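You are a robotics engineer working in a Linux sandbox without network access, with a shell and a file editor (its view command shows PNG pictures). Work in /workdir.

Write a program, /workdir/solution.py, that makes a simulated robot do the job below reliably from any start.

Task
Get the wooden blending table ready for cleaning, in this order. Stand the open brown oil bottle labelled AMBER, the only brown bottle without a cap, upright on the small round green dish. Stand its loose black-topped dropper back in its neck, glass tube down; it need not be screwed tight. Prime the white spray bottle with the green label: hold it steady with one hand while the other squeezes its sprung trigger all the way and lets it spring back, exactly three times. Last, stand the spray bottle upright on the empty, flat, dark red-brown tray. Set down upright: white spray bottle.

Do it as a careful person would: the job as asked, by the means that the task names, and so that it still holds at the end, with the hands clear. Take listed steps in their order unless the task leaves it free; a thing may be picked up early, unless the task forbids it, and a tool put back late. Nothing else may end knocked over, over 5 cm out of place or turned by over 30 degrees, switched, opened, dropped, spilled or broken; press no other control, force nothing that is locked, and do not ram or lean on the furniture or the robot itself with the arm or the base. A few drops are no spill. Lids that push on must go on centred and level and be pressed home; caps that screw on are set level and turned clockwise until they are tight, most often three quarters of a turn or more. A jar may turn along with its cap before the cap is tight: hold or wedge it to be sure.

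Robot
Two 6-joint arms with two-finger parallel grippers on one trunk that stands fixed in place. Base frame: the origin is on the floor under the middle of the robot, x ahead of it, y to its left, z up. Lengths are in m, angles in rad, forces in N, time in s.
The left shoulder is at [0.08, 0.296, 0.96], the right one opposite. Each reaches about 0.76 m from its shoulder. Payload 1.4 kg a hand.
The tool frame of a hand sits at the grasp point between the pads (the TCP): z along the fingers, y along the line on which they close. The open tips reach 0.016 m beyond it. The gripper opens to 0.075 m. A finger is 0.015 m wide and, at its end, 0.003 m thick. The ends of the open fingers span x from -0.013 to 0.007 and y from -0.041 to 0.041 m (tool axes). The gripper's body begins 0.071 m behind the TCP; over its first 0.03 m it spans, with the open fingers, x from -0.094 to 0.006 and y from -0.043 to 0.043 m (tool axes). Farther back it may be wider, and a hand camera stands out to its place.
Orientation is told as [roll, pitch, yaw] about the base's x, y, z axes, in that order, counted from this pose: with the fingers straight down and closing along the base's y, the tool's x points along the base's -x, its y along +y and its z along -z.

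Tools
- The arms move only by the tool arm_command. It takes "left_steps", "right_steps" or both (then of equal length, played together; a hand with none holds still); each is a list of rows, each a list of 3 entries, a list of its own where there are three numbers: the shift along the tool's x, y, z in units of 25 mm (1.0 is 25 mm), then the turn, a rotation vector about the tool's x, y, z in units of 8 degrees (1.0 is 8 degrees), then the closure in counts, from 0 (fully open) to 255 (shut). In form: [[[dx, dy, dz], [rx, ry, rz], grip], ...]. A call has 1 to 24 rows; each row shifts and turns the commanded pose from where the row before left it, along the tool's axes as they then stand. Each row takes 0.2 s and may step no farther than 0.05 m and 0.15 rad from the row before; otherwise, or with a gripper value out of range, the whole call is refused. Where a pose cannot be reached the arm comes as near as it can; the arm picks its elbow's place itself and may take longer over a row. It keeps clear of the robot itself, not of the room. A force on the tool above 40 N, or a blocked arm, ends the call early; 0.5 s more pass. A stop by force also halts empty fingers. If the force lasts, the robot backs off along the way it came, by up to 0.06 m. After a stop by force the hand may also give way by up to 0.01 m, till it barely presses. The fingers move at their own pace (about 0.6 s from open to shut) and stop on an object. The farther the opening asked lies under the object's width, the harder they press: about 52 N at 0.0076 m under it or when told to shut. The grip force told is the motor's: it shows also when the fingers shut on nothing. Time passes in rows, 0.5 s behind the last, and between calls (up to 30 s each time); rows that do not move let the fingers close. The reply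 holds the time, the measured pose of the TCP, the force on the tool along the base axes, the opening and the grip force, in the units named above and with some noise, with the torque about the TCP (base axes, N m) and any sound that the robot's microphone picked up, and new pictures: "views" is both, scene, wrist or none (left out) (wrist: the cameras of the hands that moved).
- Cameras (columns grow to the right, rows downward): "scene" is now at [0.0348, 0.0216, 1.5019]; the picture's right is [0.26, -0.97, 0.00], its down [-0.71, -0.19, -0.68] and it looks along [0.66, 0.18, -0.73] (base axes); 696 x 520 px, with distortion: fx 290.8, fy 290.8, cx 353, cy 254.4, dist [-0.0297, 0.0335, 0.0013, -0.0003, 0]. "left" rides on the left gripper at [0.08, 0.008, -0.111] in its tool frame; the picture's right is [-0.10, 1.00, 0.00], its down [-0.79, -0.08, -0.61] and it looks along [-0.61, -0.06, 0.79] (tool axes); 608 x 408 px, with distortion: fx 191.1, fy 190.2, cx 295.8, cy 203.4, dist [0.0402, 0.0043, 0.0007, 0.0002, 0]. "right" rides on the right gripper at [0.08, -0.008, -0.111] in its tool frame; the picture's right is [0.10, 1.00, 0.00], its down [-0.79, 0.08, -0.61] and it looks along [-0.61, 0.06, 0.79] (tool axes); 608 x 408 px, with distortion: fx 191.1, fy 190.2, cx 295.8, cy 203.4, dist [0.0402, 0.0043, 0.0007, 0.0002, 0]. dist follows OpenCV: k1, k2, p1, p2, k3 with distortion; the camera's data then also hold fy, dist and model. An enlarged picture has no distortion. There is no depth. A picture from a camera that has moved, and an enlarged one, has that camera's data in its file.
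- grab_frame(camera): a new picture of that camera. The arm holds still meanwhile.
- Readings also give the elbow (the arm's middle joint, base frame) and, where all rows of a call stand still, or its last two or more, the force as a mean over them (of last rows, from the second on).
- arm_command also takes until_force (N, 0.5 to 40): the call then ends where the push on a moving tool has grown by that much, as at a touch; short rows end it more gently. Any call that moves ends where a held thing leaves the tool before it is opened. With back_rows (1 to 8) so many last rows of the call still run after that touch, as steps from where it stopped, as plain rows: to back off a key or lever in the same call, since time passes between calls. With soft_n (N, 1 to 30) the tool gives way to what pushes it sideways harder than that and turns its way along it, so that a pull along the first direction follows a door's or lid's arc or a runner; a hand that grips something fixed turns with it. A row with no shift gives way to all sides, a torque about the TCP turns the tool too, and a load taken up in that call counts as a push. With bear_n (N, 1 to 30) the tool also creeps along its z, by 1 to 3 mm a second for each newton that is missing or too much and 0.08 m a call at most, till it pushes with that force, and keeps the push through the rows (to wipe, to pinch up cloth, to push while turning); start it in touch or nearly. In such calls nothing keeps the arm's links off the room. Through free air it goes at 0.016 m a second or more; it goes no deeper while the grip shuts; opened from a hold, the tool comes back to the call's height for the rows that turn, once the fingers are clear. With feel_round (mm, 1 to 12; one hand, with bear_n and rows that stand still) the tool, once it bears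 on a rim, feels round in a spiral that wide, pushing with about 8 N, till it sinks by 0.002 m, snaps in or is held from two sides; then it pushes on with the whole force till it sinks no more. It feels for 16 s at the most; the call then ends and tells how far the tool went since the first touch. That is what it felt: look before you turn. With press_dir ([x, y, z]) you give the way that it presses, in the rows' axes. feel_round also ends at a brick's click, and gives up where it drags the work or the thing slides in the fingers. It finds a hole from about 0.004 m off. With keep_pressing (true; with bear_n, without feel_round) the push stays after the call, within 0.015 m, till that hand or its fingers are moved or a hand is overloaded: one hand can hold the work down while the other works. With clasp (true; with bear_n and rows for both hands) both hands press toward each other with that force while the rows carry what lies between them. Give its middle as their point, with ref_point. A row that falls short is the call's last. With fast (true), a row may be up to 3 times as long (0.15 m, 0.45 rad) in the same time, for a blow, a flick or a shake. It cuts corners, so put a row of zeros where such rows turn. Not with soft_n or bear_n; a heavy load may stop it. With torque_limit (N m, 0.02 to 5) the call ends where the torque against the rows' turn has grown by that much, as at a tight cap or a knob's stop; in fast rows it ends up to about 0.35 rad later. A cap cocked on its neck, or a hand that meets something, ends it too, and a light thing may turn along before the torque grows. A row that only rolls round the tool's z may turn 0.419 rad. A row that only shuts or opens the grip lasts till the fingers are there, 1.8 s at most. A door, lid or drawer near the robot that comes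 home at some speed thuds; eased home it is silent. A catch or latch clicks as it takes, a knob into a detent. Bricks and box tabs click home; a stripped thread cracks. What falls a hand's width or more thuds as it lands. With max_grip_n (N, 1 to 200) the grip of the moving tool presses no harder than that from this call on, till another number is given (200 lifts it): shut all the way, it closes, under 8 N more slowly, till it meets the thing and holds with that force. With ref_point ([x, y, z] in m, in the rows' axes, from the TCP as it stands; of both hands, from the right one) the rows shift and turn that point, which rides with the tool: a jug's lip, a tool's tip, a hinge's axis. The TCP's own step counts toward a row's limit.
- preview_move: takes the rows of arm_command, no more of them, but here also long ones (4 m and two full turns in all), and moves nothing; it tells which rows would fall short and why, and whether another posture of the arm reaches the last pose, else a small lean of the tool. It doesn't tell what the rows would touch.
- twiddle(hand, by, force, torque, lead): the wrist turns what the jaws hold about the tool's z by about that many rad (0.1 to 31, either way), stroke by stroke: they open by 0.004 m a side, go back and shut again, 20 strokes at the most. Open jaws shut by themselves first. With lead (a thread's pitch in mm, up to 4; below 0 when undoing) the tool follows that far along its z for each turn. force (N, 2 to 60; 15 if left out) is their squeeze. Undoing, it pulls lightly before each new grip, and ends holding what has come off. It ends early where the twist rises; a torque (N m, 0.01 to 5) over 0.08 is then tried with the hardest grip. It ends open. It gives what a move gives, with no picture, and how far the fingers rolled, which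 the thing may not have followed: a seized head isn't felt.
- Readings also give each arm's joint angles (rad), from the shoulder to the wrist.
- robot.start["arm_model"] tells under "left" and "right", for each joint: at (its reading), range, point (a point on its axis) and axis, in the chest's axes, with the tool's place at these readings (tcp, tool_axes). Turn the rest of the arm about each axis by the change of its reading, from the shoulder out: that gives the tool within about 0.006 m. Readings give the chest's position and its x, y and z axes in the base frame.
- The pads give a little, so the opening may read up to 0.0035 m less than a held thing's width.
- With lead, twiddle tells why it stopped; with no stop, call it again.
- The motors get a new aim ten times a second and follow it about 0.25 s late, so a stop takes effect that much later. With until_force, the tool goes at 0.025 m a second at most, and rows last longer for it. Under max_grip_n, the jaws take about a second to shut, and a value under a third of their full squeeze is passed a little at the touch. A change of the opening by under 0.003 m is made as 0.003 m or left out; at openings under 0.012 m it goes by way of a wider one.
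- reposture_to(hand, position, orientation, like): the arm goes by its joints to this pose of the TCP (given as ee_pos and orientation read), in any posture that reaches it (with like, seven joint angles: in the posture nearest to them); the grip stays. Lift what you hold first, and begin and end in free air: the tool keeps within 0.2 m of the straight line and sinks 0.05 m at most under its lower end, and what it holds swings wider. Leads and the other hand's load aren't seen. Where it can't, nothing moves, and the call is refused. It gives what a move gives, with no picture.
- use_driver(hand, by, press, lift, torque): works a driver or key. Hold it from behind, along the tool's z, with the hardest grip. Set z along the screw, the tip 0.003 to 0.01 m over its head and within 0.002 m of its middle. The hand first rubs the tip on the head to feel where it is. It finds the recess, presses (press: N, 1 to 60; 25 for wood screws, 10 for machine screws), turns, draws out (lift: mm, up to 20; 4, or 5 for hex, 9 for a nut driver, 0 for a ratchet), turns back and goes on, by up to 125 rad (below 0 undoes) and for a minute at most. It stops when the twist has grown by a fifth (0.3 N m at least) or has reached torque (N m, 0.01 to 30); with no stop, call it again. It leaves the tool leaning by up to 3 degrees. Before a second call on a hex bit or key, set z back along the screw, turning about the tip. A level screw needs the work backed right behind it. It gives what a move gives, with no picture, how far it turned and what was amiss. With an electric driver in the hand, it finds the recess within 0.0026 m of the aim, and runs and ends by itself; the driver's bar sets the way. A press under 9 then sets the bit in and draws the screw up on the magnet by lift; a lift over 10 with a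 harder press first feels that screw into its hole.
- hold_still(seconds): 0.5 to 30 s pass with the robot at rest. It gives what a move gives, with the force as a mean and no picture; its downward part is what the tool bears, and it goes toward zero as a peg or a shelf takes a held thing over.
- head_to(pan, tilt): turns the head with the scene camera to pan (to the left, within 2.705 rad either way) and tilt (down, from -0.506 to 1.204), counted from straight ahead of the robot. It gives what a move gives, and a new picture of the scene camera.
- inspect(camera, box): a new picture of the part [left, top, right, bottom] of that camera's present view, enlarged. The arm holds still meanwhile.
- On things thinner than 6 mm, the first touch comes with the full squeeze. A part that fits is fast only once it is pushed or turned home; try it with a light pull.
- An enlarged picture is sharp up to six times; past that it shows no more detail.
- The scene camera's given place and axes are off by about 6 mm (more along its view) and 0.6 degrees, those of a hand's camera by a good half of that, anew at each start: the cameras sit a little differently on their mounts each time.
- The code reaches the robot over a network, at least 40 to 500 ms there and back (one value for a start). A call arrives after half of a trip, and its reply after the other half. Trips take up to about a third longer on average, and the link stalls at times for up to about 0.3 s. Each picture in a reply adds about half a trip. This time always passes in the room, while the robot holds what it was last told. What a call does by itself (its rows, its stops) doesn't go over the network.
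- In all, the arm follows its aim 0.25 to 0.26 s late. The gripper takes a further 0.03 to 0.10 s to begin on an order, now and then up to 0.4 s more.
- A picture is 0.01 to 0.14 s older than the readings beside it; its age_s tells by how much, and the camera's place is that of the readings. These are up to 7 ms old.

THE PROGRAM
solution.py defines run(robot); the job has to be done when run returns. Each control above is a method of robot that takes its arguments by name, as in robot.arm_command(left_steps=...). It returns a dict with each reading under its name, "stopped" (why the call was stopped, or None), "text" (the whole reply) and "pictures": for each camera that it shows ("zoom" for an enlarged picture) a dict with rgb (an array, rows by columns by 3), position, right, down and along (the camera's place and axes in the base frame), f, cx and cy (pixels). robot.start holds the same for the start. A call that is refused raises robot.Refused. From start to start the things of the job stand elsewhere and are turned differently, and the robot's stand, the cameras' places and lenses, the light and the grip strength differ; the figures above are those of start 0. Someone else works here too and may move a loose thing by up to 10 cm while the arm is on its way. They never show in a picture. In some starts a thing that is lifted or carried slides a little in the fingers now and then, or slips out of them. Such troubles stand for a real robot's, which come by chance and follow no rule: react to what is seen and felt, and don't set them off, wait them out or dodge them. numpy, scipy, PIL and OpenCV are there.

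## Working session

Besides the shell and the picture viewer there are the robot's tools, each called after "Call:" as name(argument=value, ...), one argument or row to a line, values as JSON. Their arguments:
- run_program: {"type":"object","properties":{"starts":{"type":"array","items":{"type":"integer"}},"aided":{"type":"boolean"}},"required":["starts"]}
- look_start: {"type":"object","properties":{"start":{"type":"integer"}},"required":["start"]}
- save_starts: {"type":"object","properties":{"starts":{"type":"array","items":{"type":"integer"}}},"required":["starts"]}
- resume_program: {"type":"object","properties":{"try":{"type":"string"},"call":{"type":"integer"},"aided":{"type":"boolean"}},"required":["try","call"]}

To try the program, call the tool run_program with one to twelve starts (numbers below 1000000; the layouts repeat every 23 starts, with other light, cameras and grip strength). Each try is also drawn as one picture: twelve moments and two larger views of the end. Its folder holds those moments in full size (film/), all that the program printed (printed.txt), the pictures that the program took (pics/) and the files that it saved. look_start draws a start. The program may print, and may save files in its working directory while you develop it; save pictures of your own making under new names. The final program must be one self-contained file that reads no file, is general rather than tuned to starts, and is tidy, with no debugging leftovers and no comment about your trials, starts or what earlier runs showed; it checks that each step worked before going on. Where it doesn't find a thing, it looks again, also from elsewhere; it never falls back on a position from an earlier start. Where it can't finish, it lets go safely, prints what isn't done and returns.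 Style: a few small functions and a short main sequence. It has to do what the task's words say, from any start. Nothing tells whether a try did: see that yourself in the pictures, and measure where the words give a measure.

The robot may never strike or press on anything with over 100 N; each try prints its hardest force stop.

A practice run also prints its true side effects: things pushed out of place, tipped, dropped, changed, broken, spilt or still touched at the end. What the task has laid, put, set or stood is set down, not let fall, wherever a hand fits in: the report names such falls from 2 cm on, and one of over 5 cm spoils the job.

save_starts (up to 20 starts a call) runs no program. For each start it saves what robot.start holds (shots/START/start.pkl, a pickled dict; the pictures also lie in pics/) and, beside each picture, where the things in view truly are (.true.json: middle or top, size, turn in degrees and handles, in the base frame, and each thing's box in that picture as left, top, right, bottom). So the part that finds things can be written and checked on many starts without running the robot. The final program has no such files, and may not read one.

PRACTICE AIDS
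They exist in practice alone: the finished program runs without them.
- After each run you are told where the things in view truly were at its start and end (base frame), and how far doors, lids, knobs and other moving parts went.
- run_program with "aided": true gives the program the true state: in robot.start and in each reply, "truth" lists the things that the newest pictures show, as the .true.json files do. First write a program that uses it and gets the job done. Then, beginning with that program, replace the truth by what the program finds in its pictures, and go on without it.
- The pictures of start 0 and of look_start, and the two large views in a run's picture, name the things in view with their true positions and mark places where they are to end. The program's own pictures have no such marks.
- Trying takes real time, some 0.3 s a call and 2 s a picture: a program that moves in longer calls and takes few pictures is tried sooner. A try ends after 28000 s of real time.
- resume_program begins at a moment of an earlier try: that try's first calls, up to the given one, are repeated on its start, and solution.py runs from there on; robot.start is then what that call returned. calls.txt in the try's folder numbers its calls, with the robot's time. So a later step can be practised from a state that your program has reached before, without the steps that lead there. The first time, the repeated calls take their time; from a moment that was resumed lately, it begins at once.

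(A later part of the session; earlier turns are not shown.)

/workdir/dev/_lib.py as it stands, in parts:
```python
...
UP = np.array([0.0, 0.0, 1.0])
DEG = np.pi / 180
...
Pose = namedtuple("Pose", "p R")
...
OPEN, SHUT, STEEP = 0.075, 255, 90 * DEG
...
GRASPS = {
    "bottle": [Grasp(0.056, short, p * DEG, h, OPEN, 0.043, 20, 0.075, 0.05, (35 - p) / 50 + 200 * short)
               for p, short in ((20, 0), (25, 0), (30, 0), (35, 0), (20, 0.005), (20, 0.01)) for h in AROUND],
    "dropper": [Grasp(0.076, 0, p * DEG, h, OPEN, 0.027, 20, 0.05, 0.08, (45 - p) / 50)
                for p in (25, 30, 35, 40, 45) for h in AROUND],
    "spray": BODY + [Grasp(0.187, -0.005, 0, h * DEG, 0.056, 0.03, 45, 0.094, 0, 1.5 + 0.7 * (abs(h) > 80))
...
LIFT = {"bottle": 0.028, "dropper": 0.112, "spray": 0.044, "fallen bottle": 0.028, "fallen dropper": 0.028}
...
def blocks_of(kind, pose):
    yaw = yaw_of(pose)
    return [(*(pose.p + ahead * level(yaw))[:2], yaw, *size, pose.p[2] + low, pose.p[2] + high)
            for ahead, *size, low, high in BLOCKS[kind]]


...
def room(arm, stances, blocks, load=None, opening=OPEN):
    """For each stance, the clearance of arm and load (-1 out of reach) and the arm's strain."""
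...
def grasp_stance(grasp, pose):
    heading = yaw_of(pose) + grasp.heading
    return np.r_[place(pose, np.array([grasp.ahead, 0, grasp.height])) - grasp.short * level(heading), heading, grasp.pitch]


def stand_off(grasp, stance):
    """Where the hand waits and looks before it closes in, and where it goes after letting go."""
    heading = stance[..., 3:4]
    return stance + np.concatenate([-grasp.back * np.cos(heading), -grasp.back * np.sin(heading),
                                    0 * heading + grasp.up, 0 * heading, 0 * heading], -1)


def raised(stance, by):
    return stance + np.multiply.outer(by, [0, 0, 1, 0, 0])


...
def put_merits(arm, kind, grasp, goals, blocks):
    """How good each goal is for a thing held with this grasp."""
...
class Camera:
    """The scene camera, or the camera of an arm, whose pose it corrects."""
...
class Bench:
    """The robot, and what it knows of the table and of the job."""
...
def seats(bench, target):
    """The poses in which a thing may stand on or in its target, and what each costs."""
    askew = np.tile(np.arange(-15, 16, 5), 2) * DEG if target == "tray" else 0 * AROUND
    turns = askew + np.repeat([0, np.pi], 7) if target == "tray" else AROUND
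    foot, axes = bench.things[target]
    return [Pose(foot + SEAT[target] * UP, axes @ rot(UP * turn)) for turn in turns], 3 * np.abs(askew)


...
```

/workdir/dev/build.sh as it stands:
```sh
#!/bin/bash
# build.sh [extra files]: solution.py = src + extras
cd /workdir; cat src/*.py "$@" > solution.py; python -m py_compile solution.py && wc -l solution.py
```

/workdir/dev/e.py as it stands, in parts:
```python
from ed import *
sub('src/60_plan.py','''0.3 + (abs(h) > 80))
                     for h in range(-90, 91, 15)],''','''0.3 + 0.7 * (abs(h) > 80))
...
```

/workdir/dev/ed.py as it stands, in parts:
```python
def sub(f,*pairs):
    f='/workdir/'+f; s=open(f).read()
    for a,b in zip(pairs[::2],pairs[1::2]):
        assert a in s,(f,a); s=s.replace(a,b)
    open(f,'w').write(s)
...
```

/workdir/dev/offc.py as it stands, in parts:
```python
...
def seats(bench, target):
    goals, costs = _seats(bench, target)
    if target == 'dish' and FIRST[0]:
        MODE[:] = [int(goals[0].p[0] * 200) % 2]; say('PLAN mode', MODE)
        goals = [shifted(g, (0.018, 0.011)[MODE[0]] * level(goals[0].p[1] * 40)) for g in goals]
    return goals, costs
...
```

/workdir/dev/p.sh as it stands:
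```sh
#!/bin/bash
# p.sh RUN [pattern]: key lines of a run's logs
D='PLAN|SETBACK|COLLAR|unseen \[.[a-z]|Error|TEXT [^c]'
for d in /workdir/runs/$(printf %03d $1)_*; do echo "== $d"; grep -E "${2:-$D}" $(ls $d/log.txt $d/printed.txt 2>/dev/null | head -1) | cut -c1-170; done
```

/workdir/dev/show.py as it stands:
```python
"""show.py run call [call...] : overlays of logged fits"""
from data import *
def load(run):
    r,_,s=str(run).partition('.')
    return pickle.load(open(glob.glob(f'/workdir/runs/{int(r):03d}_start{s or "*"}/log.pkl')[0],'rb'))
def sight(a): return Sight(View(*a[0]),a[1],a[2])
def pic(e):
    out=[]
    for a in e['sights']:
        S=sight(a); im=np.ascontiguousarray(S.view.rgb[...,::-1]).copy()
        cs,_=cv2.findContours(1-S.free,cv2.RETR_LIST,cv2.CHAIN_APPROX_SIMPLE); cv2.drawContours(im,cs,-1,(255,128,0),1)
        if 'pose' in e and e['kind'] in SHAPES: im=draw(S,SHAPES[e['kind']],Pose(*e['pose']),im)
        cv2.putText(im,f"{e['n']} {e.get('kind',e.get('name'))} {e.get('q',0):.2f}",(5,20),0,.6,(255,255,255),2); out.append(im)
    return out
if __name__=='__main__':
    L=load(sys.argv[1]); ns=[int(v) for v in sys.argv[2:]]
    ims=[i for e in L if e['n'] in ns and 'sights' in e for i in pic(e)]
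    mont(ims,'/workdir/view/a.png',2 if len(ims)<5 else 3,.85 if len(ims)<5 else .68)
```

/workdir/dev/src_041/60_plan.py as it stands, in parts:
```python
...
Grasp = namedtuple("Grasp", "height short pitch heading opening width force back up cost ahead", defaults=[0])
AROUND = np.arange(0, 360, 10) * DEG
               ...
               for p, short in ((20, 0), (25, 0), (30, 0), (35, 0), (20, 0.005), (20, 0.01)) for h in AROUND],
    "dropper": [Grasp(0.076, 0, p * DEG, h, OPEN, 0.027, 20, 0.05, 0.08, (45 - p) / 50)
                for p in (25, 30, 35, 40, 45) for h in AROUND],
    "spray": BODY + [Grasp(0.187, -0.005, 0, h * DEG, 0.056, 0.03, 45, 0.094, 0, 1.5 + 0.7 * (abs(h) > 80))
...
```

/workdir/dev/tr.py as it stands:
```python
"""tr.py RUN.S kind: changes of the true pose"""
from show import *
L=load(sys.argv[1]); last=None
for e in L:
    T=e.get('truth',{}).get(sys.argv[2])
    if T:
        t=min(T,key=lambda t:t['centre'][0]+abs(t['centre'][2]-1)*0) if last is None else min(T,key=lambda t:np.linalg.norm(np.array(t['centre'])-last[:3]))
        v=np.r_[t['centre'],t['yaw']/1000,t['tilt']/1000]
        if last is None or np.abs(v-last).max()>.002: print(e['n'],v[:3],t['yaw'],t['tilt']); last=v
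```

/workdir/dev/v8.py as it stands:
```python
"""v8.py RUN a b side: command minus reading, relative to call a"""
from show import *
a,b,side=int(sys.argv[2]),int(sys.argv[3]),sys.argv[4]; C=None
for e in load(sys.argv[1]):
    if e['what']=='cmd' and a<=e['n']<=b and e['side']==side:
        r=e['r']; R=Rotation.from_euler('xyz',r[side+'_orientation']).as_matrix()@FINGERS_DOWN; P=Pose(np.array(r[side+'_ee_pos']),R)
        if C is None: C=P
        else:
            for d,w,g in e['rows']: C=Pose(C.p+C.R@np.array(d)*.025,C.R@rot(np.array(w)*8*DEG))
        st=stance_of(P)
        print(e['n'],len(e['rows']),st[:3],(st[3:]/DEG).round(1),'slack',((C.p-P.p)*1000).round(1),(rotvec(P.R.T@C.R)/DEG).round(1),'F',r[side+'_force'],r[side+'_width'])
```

Call:
run_program(
  starts=[1673,773,1,2,3,5],
  aided=true,
)

```text
start 1673: the program ran to its end; ended at 382 s after 344 calls; force stops 0; side effects: none; picture: runs/042_start1673/film.png
truly, at the start (base frame, m): dropper bottle middle [0.651, -0.124, 0.977], turned -169.0 degrees; card dish middle [0.434, -0.123, 0.935], turned -30.0 degrees; dropper cap middle [0.57, 0.1, 0.985], turned -90.0 degrees; trigger bottle of glass cleaner middle [0.559, -0.191, 1.065], turned 77.0 degrees; spray bottle trigger middle [0.551, -0.227, 1.155], turned to -0.0 degrees (shut 0.0, open 20.0); card tray middle [0.542, -0.374, 0.936], turned 129.0 degrees; dropper bottle middle [0.677, 0.301, 0.977], turned -126.0 degrees; dropper bottle middle [0.681, 0.355, 0.977], turned 167.0 degrees; dropper cap middle [0.677, 0.301, 1.004], turned -126.0 degrees; dropper cap middle [0.681, 0.355, 1.004], turned 167.0 degrees; dropper bottle middle [0.725, 0.395, 0.977], turned -73.0 degrees; dropper bottle middle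 [0.718, 0.159, 0.977], turned 72.0 degrees; dropper cap middle [0.725, 0.395, 1.004], turned -73.0 degrees
truly, at the end (base frame, m): dropper bottle middle [0.437, -0.126, 0.981], turned -161.0 degrees; card dish middle [0.434, -0.123, 0.935], turned -30.0 degrees; dropper cap middle [0.437, -0.126, 1.01], turned -101.0 degrees; trigger bottle of glass cleaner middle [0.452, 0.247, 1.065], turned 149.0 degrees; spray bottle trigger middle [0.484, 0.228, 1.155], turned to -0.0 degrees (shut 0.0, open 20.0); card tray middle [0.542, -0.374, 0.936], turned 129.0 degrees
truly, parts that move: spray bottle trigger turns from 0 (shut) to 20 (open) degrees: -0 at the start, -0 to -0 on the way, -0 at the end
the right hand has lost its hold
the bottle has been moved
Done.

start 773: the program ran to its end; ended at 143 s after 166 calls; force stops 0; side effects: none; picture: runs/042_start773/film.png
truly, at the start (base frame, m): dropper bottle middle [0.679, 0.155, 0.977], turned 9.0 degrees; card dish middle [0.5, 0.196, 0.935], turned -73.0 degrees; dropper cap middle [0.57, 0.3, 0.985], turned -90.0 degrees; trigger bottle of glass cleaner middle [0.522, 0.052, 1.065], turned -63.0 degrees; spray bottle trigger middle [0.505, 0.085, 1.155], turned to -0.0 degrees (shut 0.0, open 20.0); card tray middle [0.468, -0.155, 0.936], turned -30.0 degrees; dropper bottle middle [0.712, 0.257, 0.977], turned -43.0 degrees; dropper bottle middle [0.718, 0.306, 0.977], turned -133.0 degrees; dropper bottle middle [0.718, 0.359, 0.977], turned 72.0 degrees; dropper cap middle [0.712, 0.257, 1.004], turned -43.0 degrees; dropper bottle middle [0.677, 0.501, 0.977], turned -126.0 degrees; dropper cap middle [0.718, 0.306, 1.004], turned -133.0 degrees; dropper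 cap middle [0.718, 0.359, 1.004], turned 72.0 degrees; blotter stand middle [0.74, -0.25, 0.95], turned -90.0 degrees; dropper cap middle [0.677, 0.501, 1.004], turned -126.0 degrees
truly, at the end (base frame, m): dropper bottle middle [0.502, 0.195, 0.981], turned 12.0 degrees; card dish middle [0.5, 0.196, 0.935], turned -73.0 degrees; dropper cap middle [0.502, 0.195, 1.01], turned -100.0 degrees; trigger bottle of glass cleaner middle [0.522, 0.052, 1.065], turned -63.0 degrees; spray bottle trigger middle [0.505, 0.085, 1.155], turned to -0.0 degrees (shut 0.0, open 20.0); card tray middle [0.468, -0.155, 0.936], turned -30.0 degrees
truly, parts that move: spray bottle trigger turns from 0 (shut) to 20 (open) degrees: -0 at the start, -0 to -0 on the way, -0 at the end
the left hand did not get to the bottle
Done.

start 1: the program ran to its end; ended at 215 s after 212 calls; force stops 0; side effects: none; picture: runs/042_start1/film.png
truly, at the start (base frame, m): dropper bottle middle [0.639, 0.292, 0.977], turned 92.0 degrees; card dish middle [0.507, 0.285, 0.935], turned 94.0 degrees; dropper cap middle [0.57, 0.4, 0.985], turned -90.0 degrees; trigger bottle of glass cleaner middle [0.588, 0.124, 1.065], turned -8.0 degrees; spray bottle trigger middle [0.551, 0.13, 1.155], turned to -0.0 degrees (shut 0.0, open 20.0); card tray middle [0.56, -0.098, 0.936], turned 35.0 degrees; dropper bottle middle [0.712, 0.357, 0.977], turned -43.0 degrees; dropper cap middle [0.712, 0.357, 1.004], turned -43.0 degrees; dropper bottle middle [0.718, 0.406, 0.977], turned -133.0 degrees; dropper cap middle [0.718, 0.406, 1.004], turned -133.0 degrees; dropper bottle middle [0.718, 0.459, 0.977], turned 72.0 degrees
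truly, at the end (base frame, m): dropper bottle middle [0.514, 0.286, 0.981], turned 81.0 degrees; card dish middle [0.507, 0.285, 0.935], turned 94.0 degrees; dropper cap middle [0.514, 0.286, 1.01], turned -123.0 degrees; trigger bottle of glass cleaner middle [0.588, 0.124, 1.065], turned -8.0 degrees; spray bottle trigger middle [0.551, 0.13, 1.155], turned to -0.0 degrees (shut 0.0, open 20.0); card tray middle [0.56, -0.098, 0.936], turned 35.0 degrees
truly, parts that move: spray bottle trigger turns from 0 (shut) to 20 (open) degrees: -0 at the start, -0 to -0 on the way, -0 at the end
Done.

start 2: the program ran to its end; ended at 190 s after 197 calls; force stops 0; side effects: none; picture: runs/042_start2/film.png
truly, at the start (base frame, m): dropper bottle middle [0.593, 0.134, 0.977], turned 99.0 degrees; card dish middle [0.44, 0.108, 0.935], turned 85.0 degrees; dropper cap middle [0.57, 0.3, 0.985], turned -90.0 degrees; trigger bottle of glass cleaner middle [0.465, 0.011, 1.065], turned -11.0 degrees; spray bottle trigger middle [0.429, 0.018, 1.155], turned to -0.0 degrees (shut 0.0, open 20.0); card tray middle [0.621, -0.106, 0.936], turned 91.0 degrees; dropper bottle middle [0.712, 0.257, 0.977], turned -43.0 degrees; dropper bottle middle [0.718, 0.306, 0.977], turned -133.0 degrees; dropper bottle middle [0.718, 0.359, 0.977], turned 72.0 degrees; dropper bottle middle [0.677, 0.501, 0.977], turned -126.0 degrees; dropper cap middle [0.712, 0.257, 1.004], turned -43.0 degrees; dropper cap middle [0.718, 0.306, 1.004], turned -133.0 degrees; dropper cap middle [0.718, 0.359, 1.004], turned 72.0 degrees; blotter stand middle [0.74, -0.25, 0.95], turned -90.0 degrees; dropper cap middle [0.677, 0.501, 1.004], turned -126.0 degrees
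truly, at the end (base frame, m): dropper bottle middle [0.442, 0.119, 0.981], turned 38.0 degrees; card dish middle [0.44, 0.108, 0.935], turned 85.0 degrees; dropper cap middle [0.442, 0.119, 1.01], turned 179.0 degrees; trigger bottle of glass cleaner middle [0.465, 0.011, 1.065], turned -11.0 degrees; spray bottle trigger middle [0.429, 0.018, 1.155], turned to -0.0 degrees (shut 0.0, open 20.0); card tray middle [0.621, -0.106, 0.936], turned 91.0 degrees
truly, parts that move: spray bottle trigger turns from 0 (shut) to 20 (open) degrees: -0 at the start, -0 to -0 on the way, -0 at the end
Done.

start 3: the program ran to its end; ended at 420 s after 357 calls; force stops 0; side effects: none; picture: runs/042_start3/film.png
truly, at the start (base frame, m): dropper bottle middle [0.599, 0.249, 0.977], turned -165.0 degrees; card dish middle [0.517, 0.355, 0.935], turned -138.0 degrees; trigger bottle of glass cleaner middle [0.409, 0.195, 1.065], turned 136.0 degrees; spray bottle trigger middle [0.435, 0.17, 1.155], turned to -0.0 degrees (shut 0.0, open 20.0); card tray middle [0.584, -0.074, 0.936], turned 96.0 degrees; dropper cap middle [0.662, 0.407, 1.004], turned -43.0 degrees; dropper bottle middle [0.662, 0.407, 0.977], turned -43.0 degrees; dropper cap middle [0.668, 0.456, 1.004], turned -133.0 degrees; dropper bottle middle [0.668, 0.456, 0.977], turned -133.0 degrees; dropper cap middle [0.668, 0.509, 1.004], turned 72.0 degrees; dropper bottle middle [0.668, 0.509, 0.977], turned 72.0 degrees
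truly, at the end (base frame, m): dropper bottle middle [0.522, 0.353, 0.981], turned -119.0 degrees; card dish middle [0.517, 0.355, 0.935], turned -138.0 degrees; dropper cap middle [0.522, 0.353, 1.01], turned -83.0 degrees; trigger bottle of glass cleaner middle [0.465, -0.183, 1.065], turned 104.0 degrees; spray bottle trigger middle [0.474, -0.219, 1.155], turned to -0.0 degrees (shut 0.0, open 20.0); card tray middle [0.584, -0.074, 0.936], turned 96.0 degrees; dropper cap middle [0.662, 0.407, 1.004], turned -43.0 degrees
truly, parts that move: spray bottle trigger turns from 0 (shut) to 20 (open) degrees: -0 at the start, -0 to -0 on the way, -0 at the end
the left hand has lost its hold
Done.

start 5: the program ran to its end; ended at 316 s after 319 calls; force stops 0; side effects: none; picture: runs/042_start5/film.png
truly, at the start (base frame, m): dropper bottle middle [0.686, 0.277, 0.977], turned -20.0 degrees; card dish middle [0.566, 0.356, 0.935], turned 63.0 degrees; dropper cap middle [0.57, 0.45, 0.985], turned -90.0 degrees; trigger bottle of glass cleaner middle [0.488, 0.178, 1.065], turned 176.0 degrees; spray bottle trigger middle [0.525, 0.175, 1.155], turned to -0.0 degrees (shut 0.0, open 20.0); card tray middle [0.616, -0.089, 0.936], turned -107.0 degrees; dropper bottle middle [0.712, 0.407, 0.977], turned -43.0 degrees; dropper cap middle [0.712, 0.407, 1.004], turned -43.0 degrees; dropper bottle middle [0.718, 0.456, 0.977], turned -133.0 degrees
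truly, at the end (base frame, m): dropper bottle middle [0.571, 0.367, 0.981], turned -29.0 degrees; card dish middle [0.566, 0.356, 0.935], turned 63.0 degrees; dropper cap middle [0.57, 0.45, 0.985], turned -90.0 degrees; trigger bottle of glass cleaner middle [0.514, 0.029, 1.065], turned 150.0 degrees; spray bottle trigger middle [0.546, 0.011, 1.155], turned to -0.0 degrees (shut 0.0, open 20.0); card tray middle [0.616, -0.089, 0.936], turned -107.0 degrees
truly, parts that move: spray bottle trigger turns from 0 (shut) to 20 (open) degrees: -0 at the start, -0 to -0 on the way, -0 at the end
the left hand has lost its hold
there is no way to reach and carry the thing
there is no way to reach and carry the thing
there is no way to reach and carry the thing
Not done: stand the dropper in the neck
```

```bash
cd /workdir
dev/p.sh 42 'PLAN|SETBACK|PLACED bottle|COLLAR True|fit bottle.*lean [4-9]' | cut -c1-150
```

```text
== /workdir/runs/042_start1
#19 t16 PLACED bottle False
#19 t16 PLAN mode [1]
#19 t16 PLAN bottle -> dish left z0.056 p35 h10->-0 [0.64  0.286] [0.51  0.268]
#67 t68 PLACED bottle True
#67 t68 PLAN dropper -> bottle left z0.076 p35 h-0->-20 [0.57  0.395] [0.512 0.272]
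#156 t156 COLLAR True true [ 0.  0. 29.] 0 0
#165 t165 PLACED bottle False
#165 t165 PLAN bottle -> dish left z0.056 p35 h-0->0 [0.515 0.274] [0.511 0.283]
#212 t212 PLACED bottle True
== /workdir/runs/042_start1673
#20 t16 PLACED bottle False
#20 t16 PLAN mode [1]
#20 t16 PLAN mode [1]
#20 t16 PLAN spray -> None right z0.187 p0 h-12->60 [ 0.565 -0.196] [0.46 0.24]
#50 t52 SETBACK the right hand has lost its hold
#69 t76 PLACED bottle False
#69 t76 PLAN mode [0]
#69 t76 PLAN mode [0]
#69 t76 PLAN spray -> None right z0.187 p0 h-8->60 [ 0.564 -0.194] [0.455 0.24 ]
#147 t168 PLACED bottle False
#147 t168 PLAN mode [1]
#147 t168 PLAN bottle -> dish right z0.056 p30 h20->30 [ 0.655 -0.13 ] [ 0.441 -0.118]
#200 t222 PLACED bottle True
#200 t222 PLAN dropper -> bottle left z0.076 p25 h0->-60 [0.572 0.094] [ 0.443 -0.117]
#268 t291 SETBACK the bottle has been moved
#278 t305 PLACED bottle True
#293 t321 COLLAR True true [ 0.  0. 29.] 0 0
#303 t332 PLACED bottle False
#303 t332 PLAN bottle -> dish left z0.056 p35 h310->310 [ 0.438 -0.119] [ 0.438 -0.128]
#344 t380 PLACED bottle True
== /workdir/runs/042_start2
#19 t14 PLACED bottle False
#19 t14 PLAN mode [1]
#19 t14 PLAN bottle -> dish left z0.056 p35 h340->280 [0.599 0.135] [0.442 0.099]
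#71 t66 PLACED bottle True
#71 t66 PLAN dropper -> bottle left z0.076 p35 h10->-80 [0.575 0.298] [0.442 0.097]
#144 t133 COLLAR True true [ 0.  0. 29.] 0 0
#153 t144 PLACED bottle False
#153 t144 PLAN bottle -> dish left z0.056 p35 h280->280 [0.443 0.099] [0.446 0.11 ]
#197 t189 PLACED bottle True
== /workdir/runs/042_start3
#26 t19 PLACED bottle False
#26 t19 PLAN spray -> None left z0.187 p0 h-14->-45 [0.405 0.195] [ 0.465 -0.18 ]
#57 t63 SETBACK the left hand has lost its hold
#80 t89 PLACED bottle False
#80 t89 PLAN spray -> None left z0.187 p0 h-10->-45 [0.399 0.197] [ 0.465 -0.18 ]
#141 t174 PLACED bottle False
#141 t174 PLAN mode [0]
#141 t174 PLAN bottle -> dish left z0.056 p30 h350->430 [0.597 0.246] [0.516 0.368]
#209 t243 PLACED bottle False
#209 t243 PLAN up fallen bottle left h-70->-4 [0.424 0.274]
#264 t320 PLACED bottle True
#264 t320 PLAN dropper -> bottle left z0.076 p40 h-0->-10 [0.519 0.444] [0.518 0.351]
#348 t407 COLLAR True true [ 0.  0. 29.] 0 0
#357 t417 PLACED bottle True
== /workdir/runs/042_start5
#26 t14 PLACED bottle False
#26 t14 PLAN spray -> None left z0.065 p20 h-4->-45 [0.488 0.177] [ 0.46 -0.09]
#63 t54 SETBACK the left hand has lost its hold
#86 t76 PLACED bottle False
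#86 t76 PLAN spray -> None left z0.065 p20 h-4->-45 [0.488 0.176] [ 0.485 -0.09 ]
#141 t136 PLACED bottle False
#141 t136 PLAN mode [1]
#141 t136 PLAN bottle -> dish left z0.056 p25 h20->10 [0.686 0.276] [0.566 0.365]
#186 t180 PLACED bottle True
#186 t180 PLAN spray -> None left z0.065 p20 h-45->-45 [ 0.479 -0.089] [ 0.46 -0.03]
#244 t244 PLACED bottle True
#244 t244 PLAN spray -> None left z0.065 p20 h-45->-30 [ 0.456 -0.031] [0.52 0.03]
#301 t305 PLACED bottle True
#301 t305 SETBACK there is no way to reach and carry the thing
#307 t308 PLACED bottle True
#307 t308 SETBACK there is no way to reach and carry the thing
#313 t311 PLACED bottle True
#313 t311 SETBACK there is no way to reach and carry the thing
#319 t314 PLACED bottle True
== /workdir/runs/042_start773
#20 t12 PLACED bottle False
#20 t12 PLAN mode [1]
#20 t12 PLAN bottle -> dish left z0.056 p30 h350->350 [0.671 0.155] [0.496 0.206]
#37 t32 SETBACK the left hand did not get to the bottle
#47 t42 PLACED bottle False
#47 t42 PLAN bottle -> dish left z0.056 p25 h350->350 [0.682 0.155] [0.504 0.195]
#100 t88 PLACED bottle True
#100 t88 PLAN dropper -> bottle left z0.076 p35 h350->340 [0.574 0.299] [0.507 0.196]
#157 t134 COLLAR True true [ 0.  0. 29.] 0 0
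#166 t142 PLACED bottle True
```

```bash
cd /workdir/dev && for s in 1673 3 5; do echo == $s; python tr.py 42.$s spray | head -8; done
```

```text
== 1673
4 [ 0.559 -0.191  1.065] 77.0 0
46 [ 0.563 -0.189  1.104] 77.0 0
50 [ 0.582 -0.193  1.1  ] 78.0 10
65 [ 0.564 -0.191  1.065] 81.0 0
99 [ 0.565 -0.189  1.106] 81.0 1
102 [ 0.544 -0.125  1.115] 89.0 1
105 [ 0.506 -0.067  1.112] 98.0 0
108 [ 0.469 -0.012  1.111] 106.0 0
== 3
4 [0.409 0.195 1.065] 136.0 0
53 [0.41  0.194 1.106] 140.0 3
57 [0.427 0.189 1.103] 140.0 12
72 [0.402 0.198 1.065] 139.0 0
106 [0.403 0.197 1.107] 140.0 3
109 [0.436 0.142 1.106] 133.0 2
112 [0.465 0.068 1.103] 126.0 2
115 [ 0.481 -0.012  1.106] 119.0 2
== 5
4 [0.488 0.178 1.065] 176.0 0
59 [0.487 0.178 1.106] 176.0 1
63 [0.505 0.176 1.106] 176.0 9
78 [0.49  0.176 1.065] 176.0 0
112 [0.492 0.176 1.105] 176.0 0
115 [0.503 0.122 1.112] 168.0 1
118 [0.513 0.051 1.107] 156.0 2
121 [ 0.508 -0.021  1.111] 145.0 1
```

```bash
cd /workdir/dev && cat st.py; cat > np.py <<'E'
"""np.py RUN.S kind target: why there is no plan in the last state"""
from show import *
class Rb: pass
L=load(sys.argv[1]); kind,target=sys.argv[2:4]; e=[e for e in L if e['what']=='state'][-1]; r=[e for e in L if e['what']=='cmd'][-1]['r']
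rb=Rb(); rb.start=r; Camera.find_mount=lambda *a:None; rb.start=dict(r,pictures={s:dict(rgb=np.zeros((2,2,3)),position=np.zeros(3),right=UP,down=UP,along=UP,f=1,cx=0,cy=0) for s in('left','right')})
b=Bench(rb); b.things={k:Pose(*v) for k,v in e['things'].items()}; b.clutter,b.edge=e['clutter'],e['edge']
print({k:v.p.round(3) for k,v in b.things.items()}); print(np.round(b.clutter,3)[:,:2].tolist())
blocks=b.blocks(kind,target); around=blocks+blocks_of(target,b.things[target])
for op in (OPEN,.06,.05,.044):
  for arm in b.arms:
    best=[]
    for g in GRASPS[kind]:
        s=grasp_stance(g,b.things[kind]); off=stand_off(g,s)
        c=room(arm,np.stack([s,off,(s+off)/2,raised(s,LIFT[kind])]),around,None,op)[0]; best.append((c.min(),round(g.pitch/DEG),round(g.heading/DEG),(c*1000).round()))
    print(op,arm.side,sorted(best,key=lambda t:-t[0])[:2])
print([max(put_merits(arm,kind,g,seats(b,target)[0],blocks).max() for g in GRASPS[kind][::36]) for arm in b.arms])
E
python np.py 42.5 dropper bottle; sed -n 1,200p ../runs/042_start773/log.txt | awk '/^#2[0-9] |^#3[0-9] /' | cut -c1-160; python v8.py 42.773 28 38 left | cut -c1-200
```

```text
from show import *
rows=[]
for d in sorted(sum((glob.glob(f'/workdir/runs/{p}_*') for p in sys.argv[1:]),[])):
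    L=pickle.load(open(d+'/log.pkl','rb')); S=[e for e in L if e['what']=='state']
    T=S[-1]['things']
    if not('spray' in T and 'tray' in T and apart(Pose(*T['spray']),Pose(*T['tray']))<.035): continue
    e=[e for e in L if e['what']=='fit' and e['kind']=='spray'][-1]; tray=Pose(*[s for s in S if s['n']<e['n']][-1]['things']['tray'])
    final=within(Pose(*T['tray']),Pose(*T['spray'])).p[:2]
    W=sight(e['sights'][0]); g=Pose(*e['guess']); seen=Pose(*e['pose'])
    ray=place(seen,middle_of(SHAPES['spray']))-W.view.position; old=shifted(seen,-ray*(seen.p-g.p)[2]/ray[2])
    st=locate(W,'spray',g,.015)[0]; new,q=fit(W,SHAPES['spray'],g,spread_of(.03,.001,.08,.3),st,4)
    a,b=[(within(tray,p).p[:2]-final)*1000 for p in (old,new)]
    rows.append([*a,*b,lean(old)/DEG,lean(new)/DEG,e['q'],q])
    if max(np.abs(a).max(),np.abs(b).max())>7 or lean(new)>4*DEG or q<.6: print(d[-14:],(final*1000).round(),np.round(rows[-1],1))
R=np.array(rows); print(len(R),R.mean(0),R.std(0))
{'spray': array([0.511, 0.032, 0.929]), 'dropper': array([0.57 , 0.446, 0.93 ]), 'bottle': array([0.572, 0.365, 0.934]), 'dish': array([0.567, 0.353, 0.93 ]), 'tray': array([ 0.613, -0.085,  0.931])}
[[0.95, 0.238], [0.95, 0.289], [0.942, 0.337], [0.942, 0.36], [0.942, 0.384], [0.942, 0.407], [0.846, 0.432], [0.878, 0.457], [0.846, 0.48], [0.846, 0.503], [0.854, 0.528], [0.886, 0.551], [0.902, 0.576], [0.91, 0.6], [0.822, 0.624], [0.838, 0.648]]
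0.075 left [(np.float64(0.013157112828718658), 25, 330, array([13., 75., 37., 77.])), (np.float64(0.01312536005659232), 30, 330, array([13., 75., 37., 76.]))]
0.075 right [(np.float64(-1.0), 25, 0, array([-1000., -1000., -1000., -1000.])), (np.float64(-1.0), 25, 10, array([-1000., -1000., -1000., -1000.]))]
0.06 left [(np.float64(0.020472002391615726), 40, 350, array([20., 64., 31., 76.])), (np.float64(0.02027367452246129), 35, 350, array([20., 64., 30., 77.]))]
0.06 right [(np.float64(-1.0), 25, 0, array([-1000., -1000., -1000., -1000.])), (np.float64(-1.0), 25, 10, array([-1000., -1000., -1000., -1000.]))]
0.05 left [(np.float64(0.02540620530167154), 40, 350, array([25., 67., 35., 78.])), (np.float64(0.025226984012744234), 35, 350, array([25., 66., 34., 78.]))]
0.05 right [(np.float64(-1.0), 25, 0, array([-1000., -1000., -1000., -1000.])), (np.float64(-1.0), 25, 10, array([-1000., -1000., -1000., -1000.]))]
0.044 left [(np.float64(0.028372497697423883), 40, 350, array([28., 68., 37., 79.])), (np.float64(0.028203085275477723), 35, 350, array([28., 68., 37., 79.]))]
0.044 right [(np.float64(-1.0), 25, 0, array([-1000., -1000., -1000., -1000.])), (np.float64(-1.0), 25, 10, array([-1000., -1000., -1000., -1000.]))]
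[np.float64(2.277653260127444), np.float64(-inf)]
#20 t12   locate tray q0.42 -guess [-3.6  5.9 -0. ] -true [-3.1  6.3  0.2] lean 0.0/0 yaw 150/150
#20 t12 SURVEY unseen [] gone [] fallen [] edge 0.38 clutter 21
#20 t12 PLACED bottle False
#20 t12 PLACED dropper False
#20 t12 PLAN mode [1]
#20 t12 PLAN bottle -> dish left z0.056 p30 h350->350 [0.671 0.155] [0.496 0.206]
#24 t22   locate bottle q0.58 -guess [ 0.5  0.2 -0. ] -true [-7.8  0.2 -0.5] lean 0.0/0
#26 t22   locate bottle q0.56 -guess [25.4 -3.5 -1. ] -true [17.1 -3.5 -1.5] lean 0.0/0
#26 t22 HAND left shift [-25.4   3.5   1. ] turn [ 1.4 -5.2 -0.8]
#32 t27   locate bottle q0.37 -guess [-8.4  2.8  2.9] -true [-16.6   2.8   2.4] lean 0.0/0
#37 t32 SETBACK the left hand did not get to the bottle
28 1 [0.616 0.17  1.02 ] [-9.2 34.8] slack [0. 0. 0.] [0. 0. 0.] F [2.3, -0.4, 1.2] 0.0749
29 9 [0.683 0.158 0.969] [-8.7 35.1] slack [4.2 0.4 0.6] [0.5 0.1 0.1] F [-12.6, 2.8, -2.0] 0.0749
30 1 [0.687 0.159 0.97 ] [-9.1 35.2] slack [ 4.1  0.3 -1. ] [ 0.7 -0.1  0.1] F [4.7, -2.1, 2.1] 0.0749
33 1 [0.679 0.163 0.953] [-9.7 37. ] slack [ 4.7 -0.7 20.1] [ 0.4 -2.6  0. ] F [14.2, -4.6, 0.8] 0.0749
34 3 [0.681 0.162 0.98 ] [-9.6 33.4] slack [ 2.8 -0.5 14. ] [ 0.1 -1.6  0.2] F [4.5, 0.2, 0.6] 0.0749
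35 1 [0.68  0.161 0.979] [-9.6 33.5] slack [ 2.9 -0.5  8.1] [-0.1 -0.7  0.2] F [-4.7, 0.8, -1.5] 0.0749
36 1 [0.679 0.162 0.98 ] [-9.5 34. ] slack [ 4.  -0.8  1.8] [-0.  -0.3  0. ] F [-12.2, 3.4, -2.3] 0.0749
37 2 [0.68  0.163 1.   ] [-9.4 33.7] slack [ 3.  -1.1  0.5] [ 0.  -0.1  0.1] F [-14.5, 4.1, -3.9] 0.0749
38 1 [0.68  0.162 1.   ] [-9.4 33.7] slack [ 3.  -0.7  0.2] [ 0.1 -0.1  0. ] F [-7.1, 2.7, -2.1] 0.0749
```

```bash
cd /workdir/dev && python tr.py 42.3 bottle | head; grep -E "^#(18[5-9]|19[0-9]|20[0-9]) " ../runs/042_start3/log.txt | cut -c1-150 | head -30; python - <<'E'
from ed import *
sub('src/60_plan.py','''    "dropper": [Grasp(0.076, 0, p * DEG, h, OPEN, 0.027, 20, 0.05, 0.08, (45 - p) / 50)
                for p in (25, 30, 35, 40, 45) for h in AROUND],''','''    "dropper": [Grasp(0.076, 0, p * DEG, h, opening, 0.027, 20, 0.05, 0.08, (45 - p) / 50 + (opening < OPEN))
                for opening in (OPEN, 0.05) for p in (25, 30, 35, 40, 45) for h in AROUND],''')
sub('dev/offc.py',"MODE[:] = [int(goals[0].p[0] * 200) % 2]","MODE[:] = [int(goals[0].p[1] > .33)]")
E
cd ..; dev/build.sh dev/hook.py dev/offc.py
```

```text
4 [0.599 0.249 0.977] -165.0 0
160 [0.6   0.249 1.   ] -165.0 1
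163 [0.588 0.266 1.009] -151.0 1
166 [0.57  0.278 1.005] -136.0 0
169 [0.553 0.291 1.011] -122.0 1
172 [0.538 0.302 1.006] -107.0 1
175 [0.524 0.313 1.005] -92.0 1
177 [0.519 0.365 1.005] -86.0 1
185 [0.519 0.374 0.996] -85.0 1
196 [0.42  0.286 0.952] -158.0 92
#185 t225   locate dish q0.78 -guess [-0.  -0.9 -0.1] -true [-2.8 -5.3  0. ] lean 0.0/0
#186 t225   fit bottle q0.78 -guess [-1.3 -0.5  0.2] -true [-2.6 -4.7  1.1] lean 0.0/1
#186 t225 REL est [ 2.2 18.7 63. ] err [ 0.2 -0.3  1. ]
#186 t225 lower from [ 0.1  0.8 17.5]
#189 t231 lowered to [1.5 2.1 0. ]
#196 t243   locate spray q0.76 -guess [ 3.  -0.6 -0.2] -true [-1.9  3.3 -0.6] lean 0.1/0 yaw -76/-76
#197 t243   locate dropper q0.76 -guess [2.6 1.4 0. ] -true [ 0.2 -3.8  0.1] lean 0.0/0
#198 t243   locate bottle q0.10 -guess [-16.5 -30.3  -0. ] -true [79.7 52.2 28.6] lean 0.0/92
#198 t243   fit bottle q0.14 -guess [-15.9 -32.7  -0.2] -true [82.  49.8 28.3] lean 2.1/92
#199 t243   locate bottle q0.60 -guess [-4.3 -0.9  0. ] -true [359.7 -50.9  24.5] lean 0.0/92
#200 t243   locate bottle q0.27 -guess [-9.  -9.7 -0. ] -true [-49.  300.3  24.5] lean 0.0/92
#201 t243   locate bottle q0.34 -guess [1.3 2.7 0. ] -true [249.3 220.7  24.5] lean 0.0/92
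#202 t243   locate bottle q0.16 -guess [-7.  -8.9 -0. ] -true [ 121.  -310.9   24.5] lean 0.0/92
#203 t243   locate bottle q0.22 -guess [ 31.7 -15.6   0. ] -true [ 263.7 -441.6   24.5] lean 0.0/92
#204 t243   locate bottle q0.11 -guess [-12.  -31.2  -0. ] -true [84.3 51.3 24.5] lean 0.0/92
#205 t243   locate fallen bottle q0.37 -guess [-10.3  28.5   0. ] -true [ 253.7 -411.     0.4] lean 0.0/92 yaw 90/22
#206 t243   locate fallen bottle q0.31 -guess [ -0.2 -31.9   0. ] -true [ 115.  -336.4    0.4] lean 0.0/92 yaw -85/22
#207 t243   locate fallen bottle q0.88 -guess [-3.9 13.9  0. ] -true [ 0.9 -3.2  0.4] lean 0.0/92 yaw -70/22
#208 t243   locate dish q0.99 -guess [2.7 1.  0. ] -true [-0.1 -3.4  0.1] lean 0.0/0
#209 t243   locate tray q0.73 -guess [ 3.4 -0.2 -0. ] -true [-0.8 -0.1 -0.2] lean 0.0/0 yaw 95/-84
#209 t243 SURVEY unseen ['bottle'] gone ['bottle'] fallen ['fallen bottle'] edge 0.335 clutter 19
#209 t243 PLACED bottle False
#209 t243 PLACED dropper False
#209 t243 PLAN up fallen bottle left h-70->-4 [0.424 0.274]
1747 solution.py
```

Call:
run_program(
  starts=[773,1,2,5],
  aided=true,
)

```text
start 773: the program ran to its end; ended at 123 s after 156 calls; force stops 0; side effects: none; picture: runs/043_start773/film.png
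truly, at the start (base frame, m): dropper bottle middle [0.679, 0.155, 0.977], turned 9.0 degrees; card dish middle [0.5, 0.196, 0.935], turned -73.0 degrees; dropper cap middle [0.57, 0.3, 0.985], turned -90.0 degrees; trigger bottle of glass cleaner middle [0.522, 0.052, 1.065], turned -63.0 degrees; spray bottle trigger middle [0.505, 0.085, 1.155], turned to -0.0 degrees (shut 0.0, open 20.0); card tray middle [0.468, -0.155, 0.936], turned -30.0 degrees; dropper bottle middle [0.712, 0.257, 0.977], turned -43.0 degrees; dropper bottle middle [0.718, 0.306, 0.977], turned -133.0 degrees; dropper bottle middle [0.718, 0.359, 0.977], turned 72.0 degrees; dropper cap middle [0.712, 0.257, 1.004], turned -43.0 degrees; dropper bottle middle [0.677, 0.501, 0.977], turned -126.0 degrees; dropper cap middle [0.718, 0.306, 1.004], turned -133.0 degrees; dropper cap middle [0.718, 0.359, 1.004], turned 72.0 degrees; blotter stand middle [0.74, -0.25, 0.95], turned -90.0 degrees; dropper cap middle [0.677, 0.501, 1.004], turned -126.0 degrees
truly, at the end (base frame, m): dropper bottle middle [0.501, 0.203, 0.981], turned 19.0 degrees; card dish middle [0.5, 0.196, 0.935], turned -73.0 degrees; dropper cap middle [0.501, 0.203, 1.01], turned -74.0 degrees; trigger bottle of glass cleaner middle [0.522, 0.052, 1.065], turned -63.0 degrees; spray bottle trigger middle [0.505, 0.085, 1.155], turned to -0.0 degrees (shut 0.0, open 20.0); card tray middle [0.468, -0.155, 0.936], turned -30.0 degrees
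truly, parts that move: spray bottle trigger turns from 0 (shut) to 20 (open) degrees: -0 at the start, -0 to -0 on the way, -0 at the end
Done.

start 1: the program ran to its end; ended at 180 s after 171 calls; force stops 0; side effects: none; picture: runs/043_start1/film.png
truly, at the start (base frame, m): dropper bottle middle [0.639, 0.292, 0.977], turned 92.0 degrees; card dish middle [0.507, 0.285, 0.935], turned 94.0 degrees; dropper cap middle [0.57, 0.4, 0.985], turned -90.0 degrees; trigger bottle of glass cleaner middle [0.588, 0.124, 1.065], turned -8.0 degrees; spray bottle trigger middle [0.551, 0.13, 1.155], turned to -0.0 degrees (shut 0.0, open 20.0); card tray middle [0.56, -0.098, 0.936], turned 35.0 degrees; dropper bottle middle [0.712, 0.357, 0.977], turned -43.0 degrees; dropper cap middle [0.712, 0.357, 1.004], turned -43.0 degrees; dropper bottle middle [0.718, 0.406, 0.977], turned -133.0 degrees; dropper cap middle [0.718, 0.406, 1.004], turned -133.0 degrees; dropper bottle middle [0.718, 0.459, 0.977], turned 72.0 degrees
truly, at the end (base frame, m): dropper bottle middle [0.508, 0.285, 0.981], turned 71.0 degrees; card dish middle [0.507, 0.285, 0.935], turned 94.0 degrees; dropper cap middle [0.508, 0.285, 1.01], turned -90.0 degrees; trigger bottle of glass cleaner middle [0.588, 0.124, 1.065], turned -8.0 degrees; spray bottle trigger middle [0.551, 0.13, 1.155], turned to -0.0 degrees (shut 0.0, open 20.0); card tray middle [0.56, -0.098, 0.936], turned 35.0 degrees
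truly, parts that move: spray bottle trigger turns from 0 (shut) to 20 (open) degrees: -0 at the start, -0 to -0 on the way, -0 at the end
Done.

start 2: the program ran to its end; ended at 185 s after 187 calls; force stops 0; side effects: none; picture: runs/043_start2/film.png
truly, at the start (base frame, m): dropper bottle middle [0.593, 0.134, 0.977], turned 99.0 degrees; card dish middle [0.44, 0.108, 0.935], turned 85.0 degrees; dropper cap middle [0.57, 0.3, 0.985], turned -90.0 degrees; trigger bottle of glass cleaner middle [0.465, 0.011, 1.065], turned -11.0 degrees; spray bottle trigger middle [0.429, 0.018, 1.155], turned to -0.0 degrees (shut 0.0, open 20.0); card tray middle [0.621, -0.106, 0.936], turned 91.0 degrees; dropper bottle middle [0.712, 0.257, 0.977], turned -43.0 degrees; dropper bottle middle [0.718, 0.306, 0.977], turned -133.0 degrees; dropper bottle middle [0.718, 0.359, 0.977], turned 72.0 degrees; dropper bottle middle [0.677, 0.501, 0.977], turned -126.0 degrees; dropper cap middle [0.712, 0.257, 1.004], turned -43.0 degrees; dropper cap middle [0.718, 0.306, 1.004], turned -133.0 degrees; dropper cap middle [0.718, 0.359, 1.004], turned 72.0 degrees; blotter stand middle [0.74, -0.25, 0.95], turned -90.0 degrees; dropper cap middle [0.677, 0.501, 1.004], turned -126.0 degrees
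truly, at the end (base frame, m): dropper bottle middle [0.444, 0.11, 0.981], turned 34.0 degrees; card dish middle [0.44, 0.108, 0.935], turned 85.0 degrees; dropper cap middle [0.444, 0.11, 1.01], turned 180.0 degrees; trigger bottle of glass cleaner middle [0.465, 0.011, 1.065], turned -11.0 degrees; spray bottle trigger middle [0.429, 0.018, 1.155], turned to -0.0 degrees (shut 0.0, open 20.0); card tray middle [0.621, -0.106, 0.936], turned 91.0 degrees
truly, parts that move: spray bottle trigger turns from 0 (shut) to 20 (open) degrees: -0 at the start, -0 to -0 on the way, -0 at the end
Done.

start 5: the program ran to its end; ended at 346 s after 376 calls; force stops 0; side effects: none; picture: runs/043_start5/film.png
truly, at the start (base frame, m): dropper bottle middle [0.686, 0.277, 0.977], turned -20.0 degrees; card dish middle [0.566, 0.356, 0.935], turned 63.0 degrees; dropper cap middle [0.57, 0.45, 0.985], turned -90.0 degrees; trigger bottle of glass cleaner middle [0.488, 0.178, 1.065], turned 176.0 degrees; spray bottle trigger middle [0.525, 0.175, 1.155], turned to -0.0 degrees (shut 0.0, open 20.0); card tray middle [0.616, -0.089, 0.936], turned -107.0 degrees; dropper bottle middle [0.712, 0.407, 0.977], turned -43.0 degrees; dropper cap middle [0.712, 0.407, 1.004], turned -43.0 degrees; dropper bottle middle [0.718, 0.456, 0.977], turned -133.0 degrees
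truly, at the end (base frame, m): dropper bottle middle [0.572, 0.358, 0.981], turned -43.0 degrees; card dish middle [0.566, 0.356, 0.935], turned 63.0 degrees; dropper cap middle [0.572, 0.358, 1.01], turned -173.0 degrees; trigger bottle of glass cleaner middle [0.454, -0.094, 1.065], turned 135.0 degrees; spray bottle trigger middle [0.48, -0.12, 1.155], turned to -0.0 degrees (shut 0.0, open 20.0); card tray middle [0.616, -0.089, 0.936], turned -107.0 degrees
truly, parts that move: spray bottle trigger turns from 0 (shut) to 20 (open) degrees: -0 at the start, -0 to -0 on the way, -0 at the end
the left hand has lost its hold
the tube missed the neck
Done.
```

```bash
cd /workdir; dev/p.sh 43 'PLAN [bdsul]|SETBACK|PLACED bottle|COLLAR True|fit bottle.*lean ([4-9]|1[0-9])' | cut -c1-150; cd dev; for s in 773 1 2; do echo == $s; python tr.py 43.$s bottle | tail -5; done
```

```text
== /workdir/runs/043_start1
#19 t16 PLACED bottle False
#19 t16 PLAN bottle -> dish left z0.056 p35 h10->-0 [0.644 0.288] [0.515 0.263]
#66 t68   fit bottle q0.76 -guess [2.9 2.3 1.8] -true [ 5.3 -3.6 -1.1] lean 8.6/8
#68 t68 PLACED bottle False
#68 t68 PLAN bottle -> dish left z0.056 p35 h2->-0 [0.518 0.265] [0.51  0.281]
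#85 t89   fit bottle q0.86 -guess [-0.  -0.4  0.2] -true [ 5.1 -4.2 -1. ] lean 8.1/8
#90 t91   fit bottle q0.85 -guess [-1.5  0.4  0.5] -true [ 2.  -4.4  2.6] lean 8.6/9
#108 t111 PLACED bottle True
#108 t111 PLAN dropper -> bottle left z0.076 p30 h340->340 [0.576 0.396] [0.516 0.282]
#162 t167 COLLAR True true [ 0.  0. 29.] 0 0
#171 t177 PLACED bottle True
== /workdir/runs/043_start2
#19 t15 PLACED bottle False
#19 t15 PLAN bottle -> dish left z0.056 p35 h340->280 [0.6   0.137] [0.442 0.093]
#70 t68   fit bottle q0.66 -guess [ 2.7 -2.6  1.3] -true [ 8.9  2.3 -1.8] lean 9.7/10
#72 t68 PLACED bottle False
#72 t68 PLAN bottle -> dish left z0.056 p35 h281->280 [0.444 0.091] [0.446 0.11 ]
#89 t90   fit bottle q0.70 -guess [ 1.1 -0.1  1. ] -true [ 8.2  1.4 -2.1] lean 9.2/8
#92 t92   fit bottle q0.69 -guess [1.  0.3 0.3] -true [ 8.   2.5 -1.7] lean 8.9/8
#97 t94   fit bottle q0.71 -guess [1.7 0.2 1.7] -true [4.7 0.3 1.4] lean 9.5/9
#115 t113 PLACED bottle True
#115 t113 PLAN dropper -> bottle left z0.076 p35 h20->-70 [0.576 0.302] [0.452 0.112]
#178 t173 COLLAR True true [ 0.  0. 29.] 0 0
#187 t184 PLACED bottle True
== /workdir/runs/043_start5
#26 t15 PLACED bottle False
#26 t15 PLAN spray -> None left z0.065 p20 h-4->-45 [0.487 0.179] [ 0.46 -0.09]
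#56 t47 SETBACK the left hand has lost its hold
#79 t70 PLACED bottle False
#79 t70 PLAN spray -> None left z0.065 p20 h-3->-45 [0.489 0.177] [ 0.46 -0.09]
#136 t132 PLACED bottle False
#136 t132 PLAN bottle -> dish left z0.056 p25 h20->10 [0.691 0.278] [0.569 0.367]
#186 t180 PLACED bottle True
#186 t180 PLAN dropper -> bottle left z0.076 p30 h0->-10 [0.572 0.449] [0.571 0.368]
#242 t230 SETBACK the tube missed the neck
#311 t285 COLLAR True true [ 1.  0. 30.] 3 3
#320 t293 PLACED bottle False
#320 t293 PLAN bottle -> dish left z0.056 p35 h20->10 [0.582 0.36 ] [0.57  0.355]
#376 t345 PLACED bottle True
== /workdir/runs/043_start773
#20 t13 PLACED bottle False
#20 t13 PLAN bottle -> dish left z0.056 p25 h350->350 [0.684 0.156] [0.504 0.214]
#76 t59 PLACED bottle True
#76 t59 PLAN dropper -> bottle left z0.076 p35 h350->340 [0.575 0.3  ] [0.509 0.209]
#147 t114 COLLAR True true [ 0.  1. 30.] 2 2
#156 t122 PLACED bottle True
== 773
50 [0.498 0.206 1.011] 9.0 1
52 [0.498 0.214 1.007] 10.0 1
62 [0.503 0.216 0.995] 10.0 1
72 [0.503 0.208 0.981] 12.0 0
146 [0.501 0.205 0.981] 19.0 2
== 1
64 [0.51  0.275 0.983] 73.0 8
85 [0.511 0.275 1.003] 72.0 8
87 [0.505 0.284 1.014] 71.0 9
94 [0.508 0.286 0.995] 71.0 1
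104 [0.508 0.285 0.981] 71.0 0
== 2
89 [0.437 0.097 1.003] 34.0 8
92 [0.438 0.106 1.004] 33.0 8
94 [0.437 0.107 1.007] 33.0 9
102 [0.443 0.11  0.997] 34.0 2
111 [0.444 0.11  0.981] 34.0 0
```

```bash
cd /workdir; cp -r src dev/src_043; dev/build.sh dev/hook.py; df -h /workdir | tail -1; du -sh runs
```

```text
1721 solution.py
/dev/vda        252G   26G   56G  32% /
24G	runs
```

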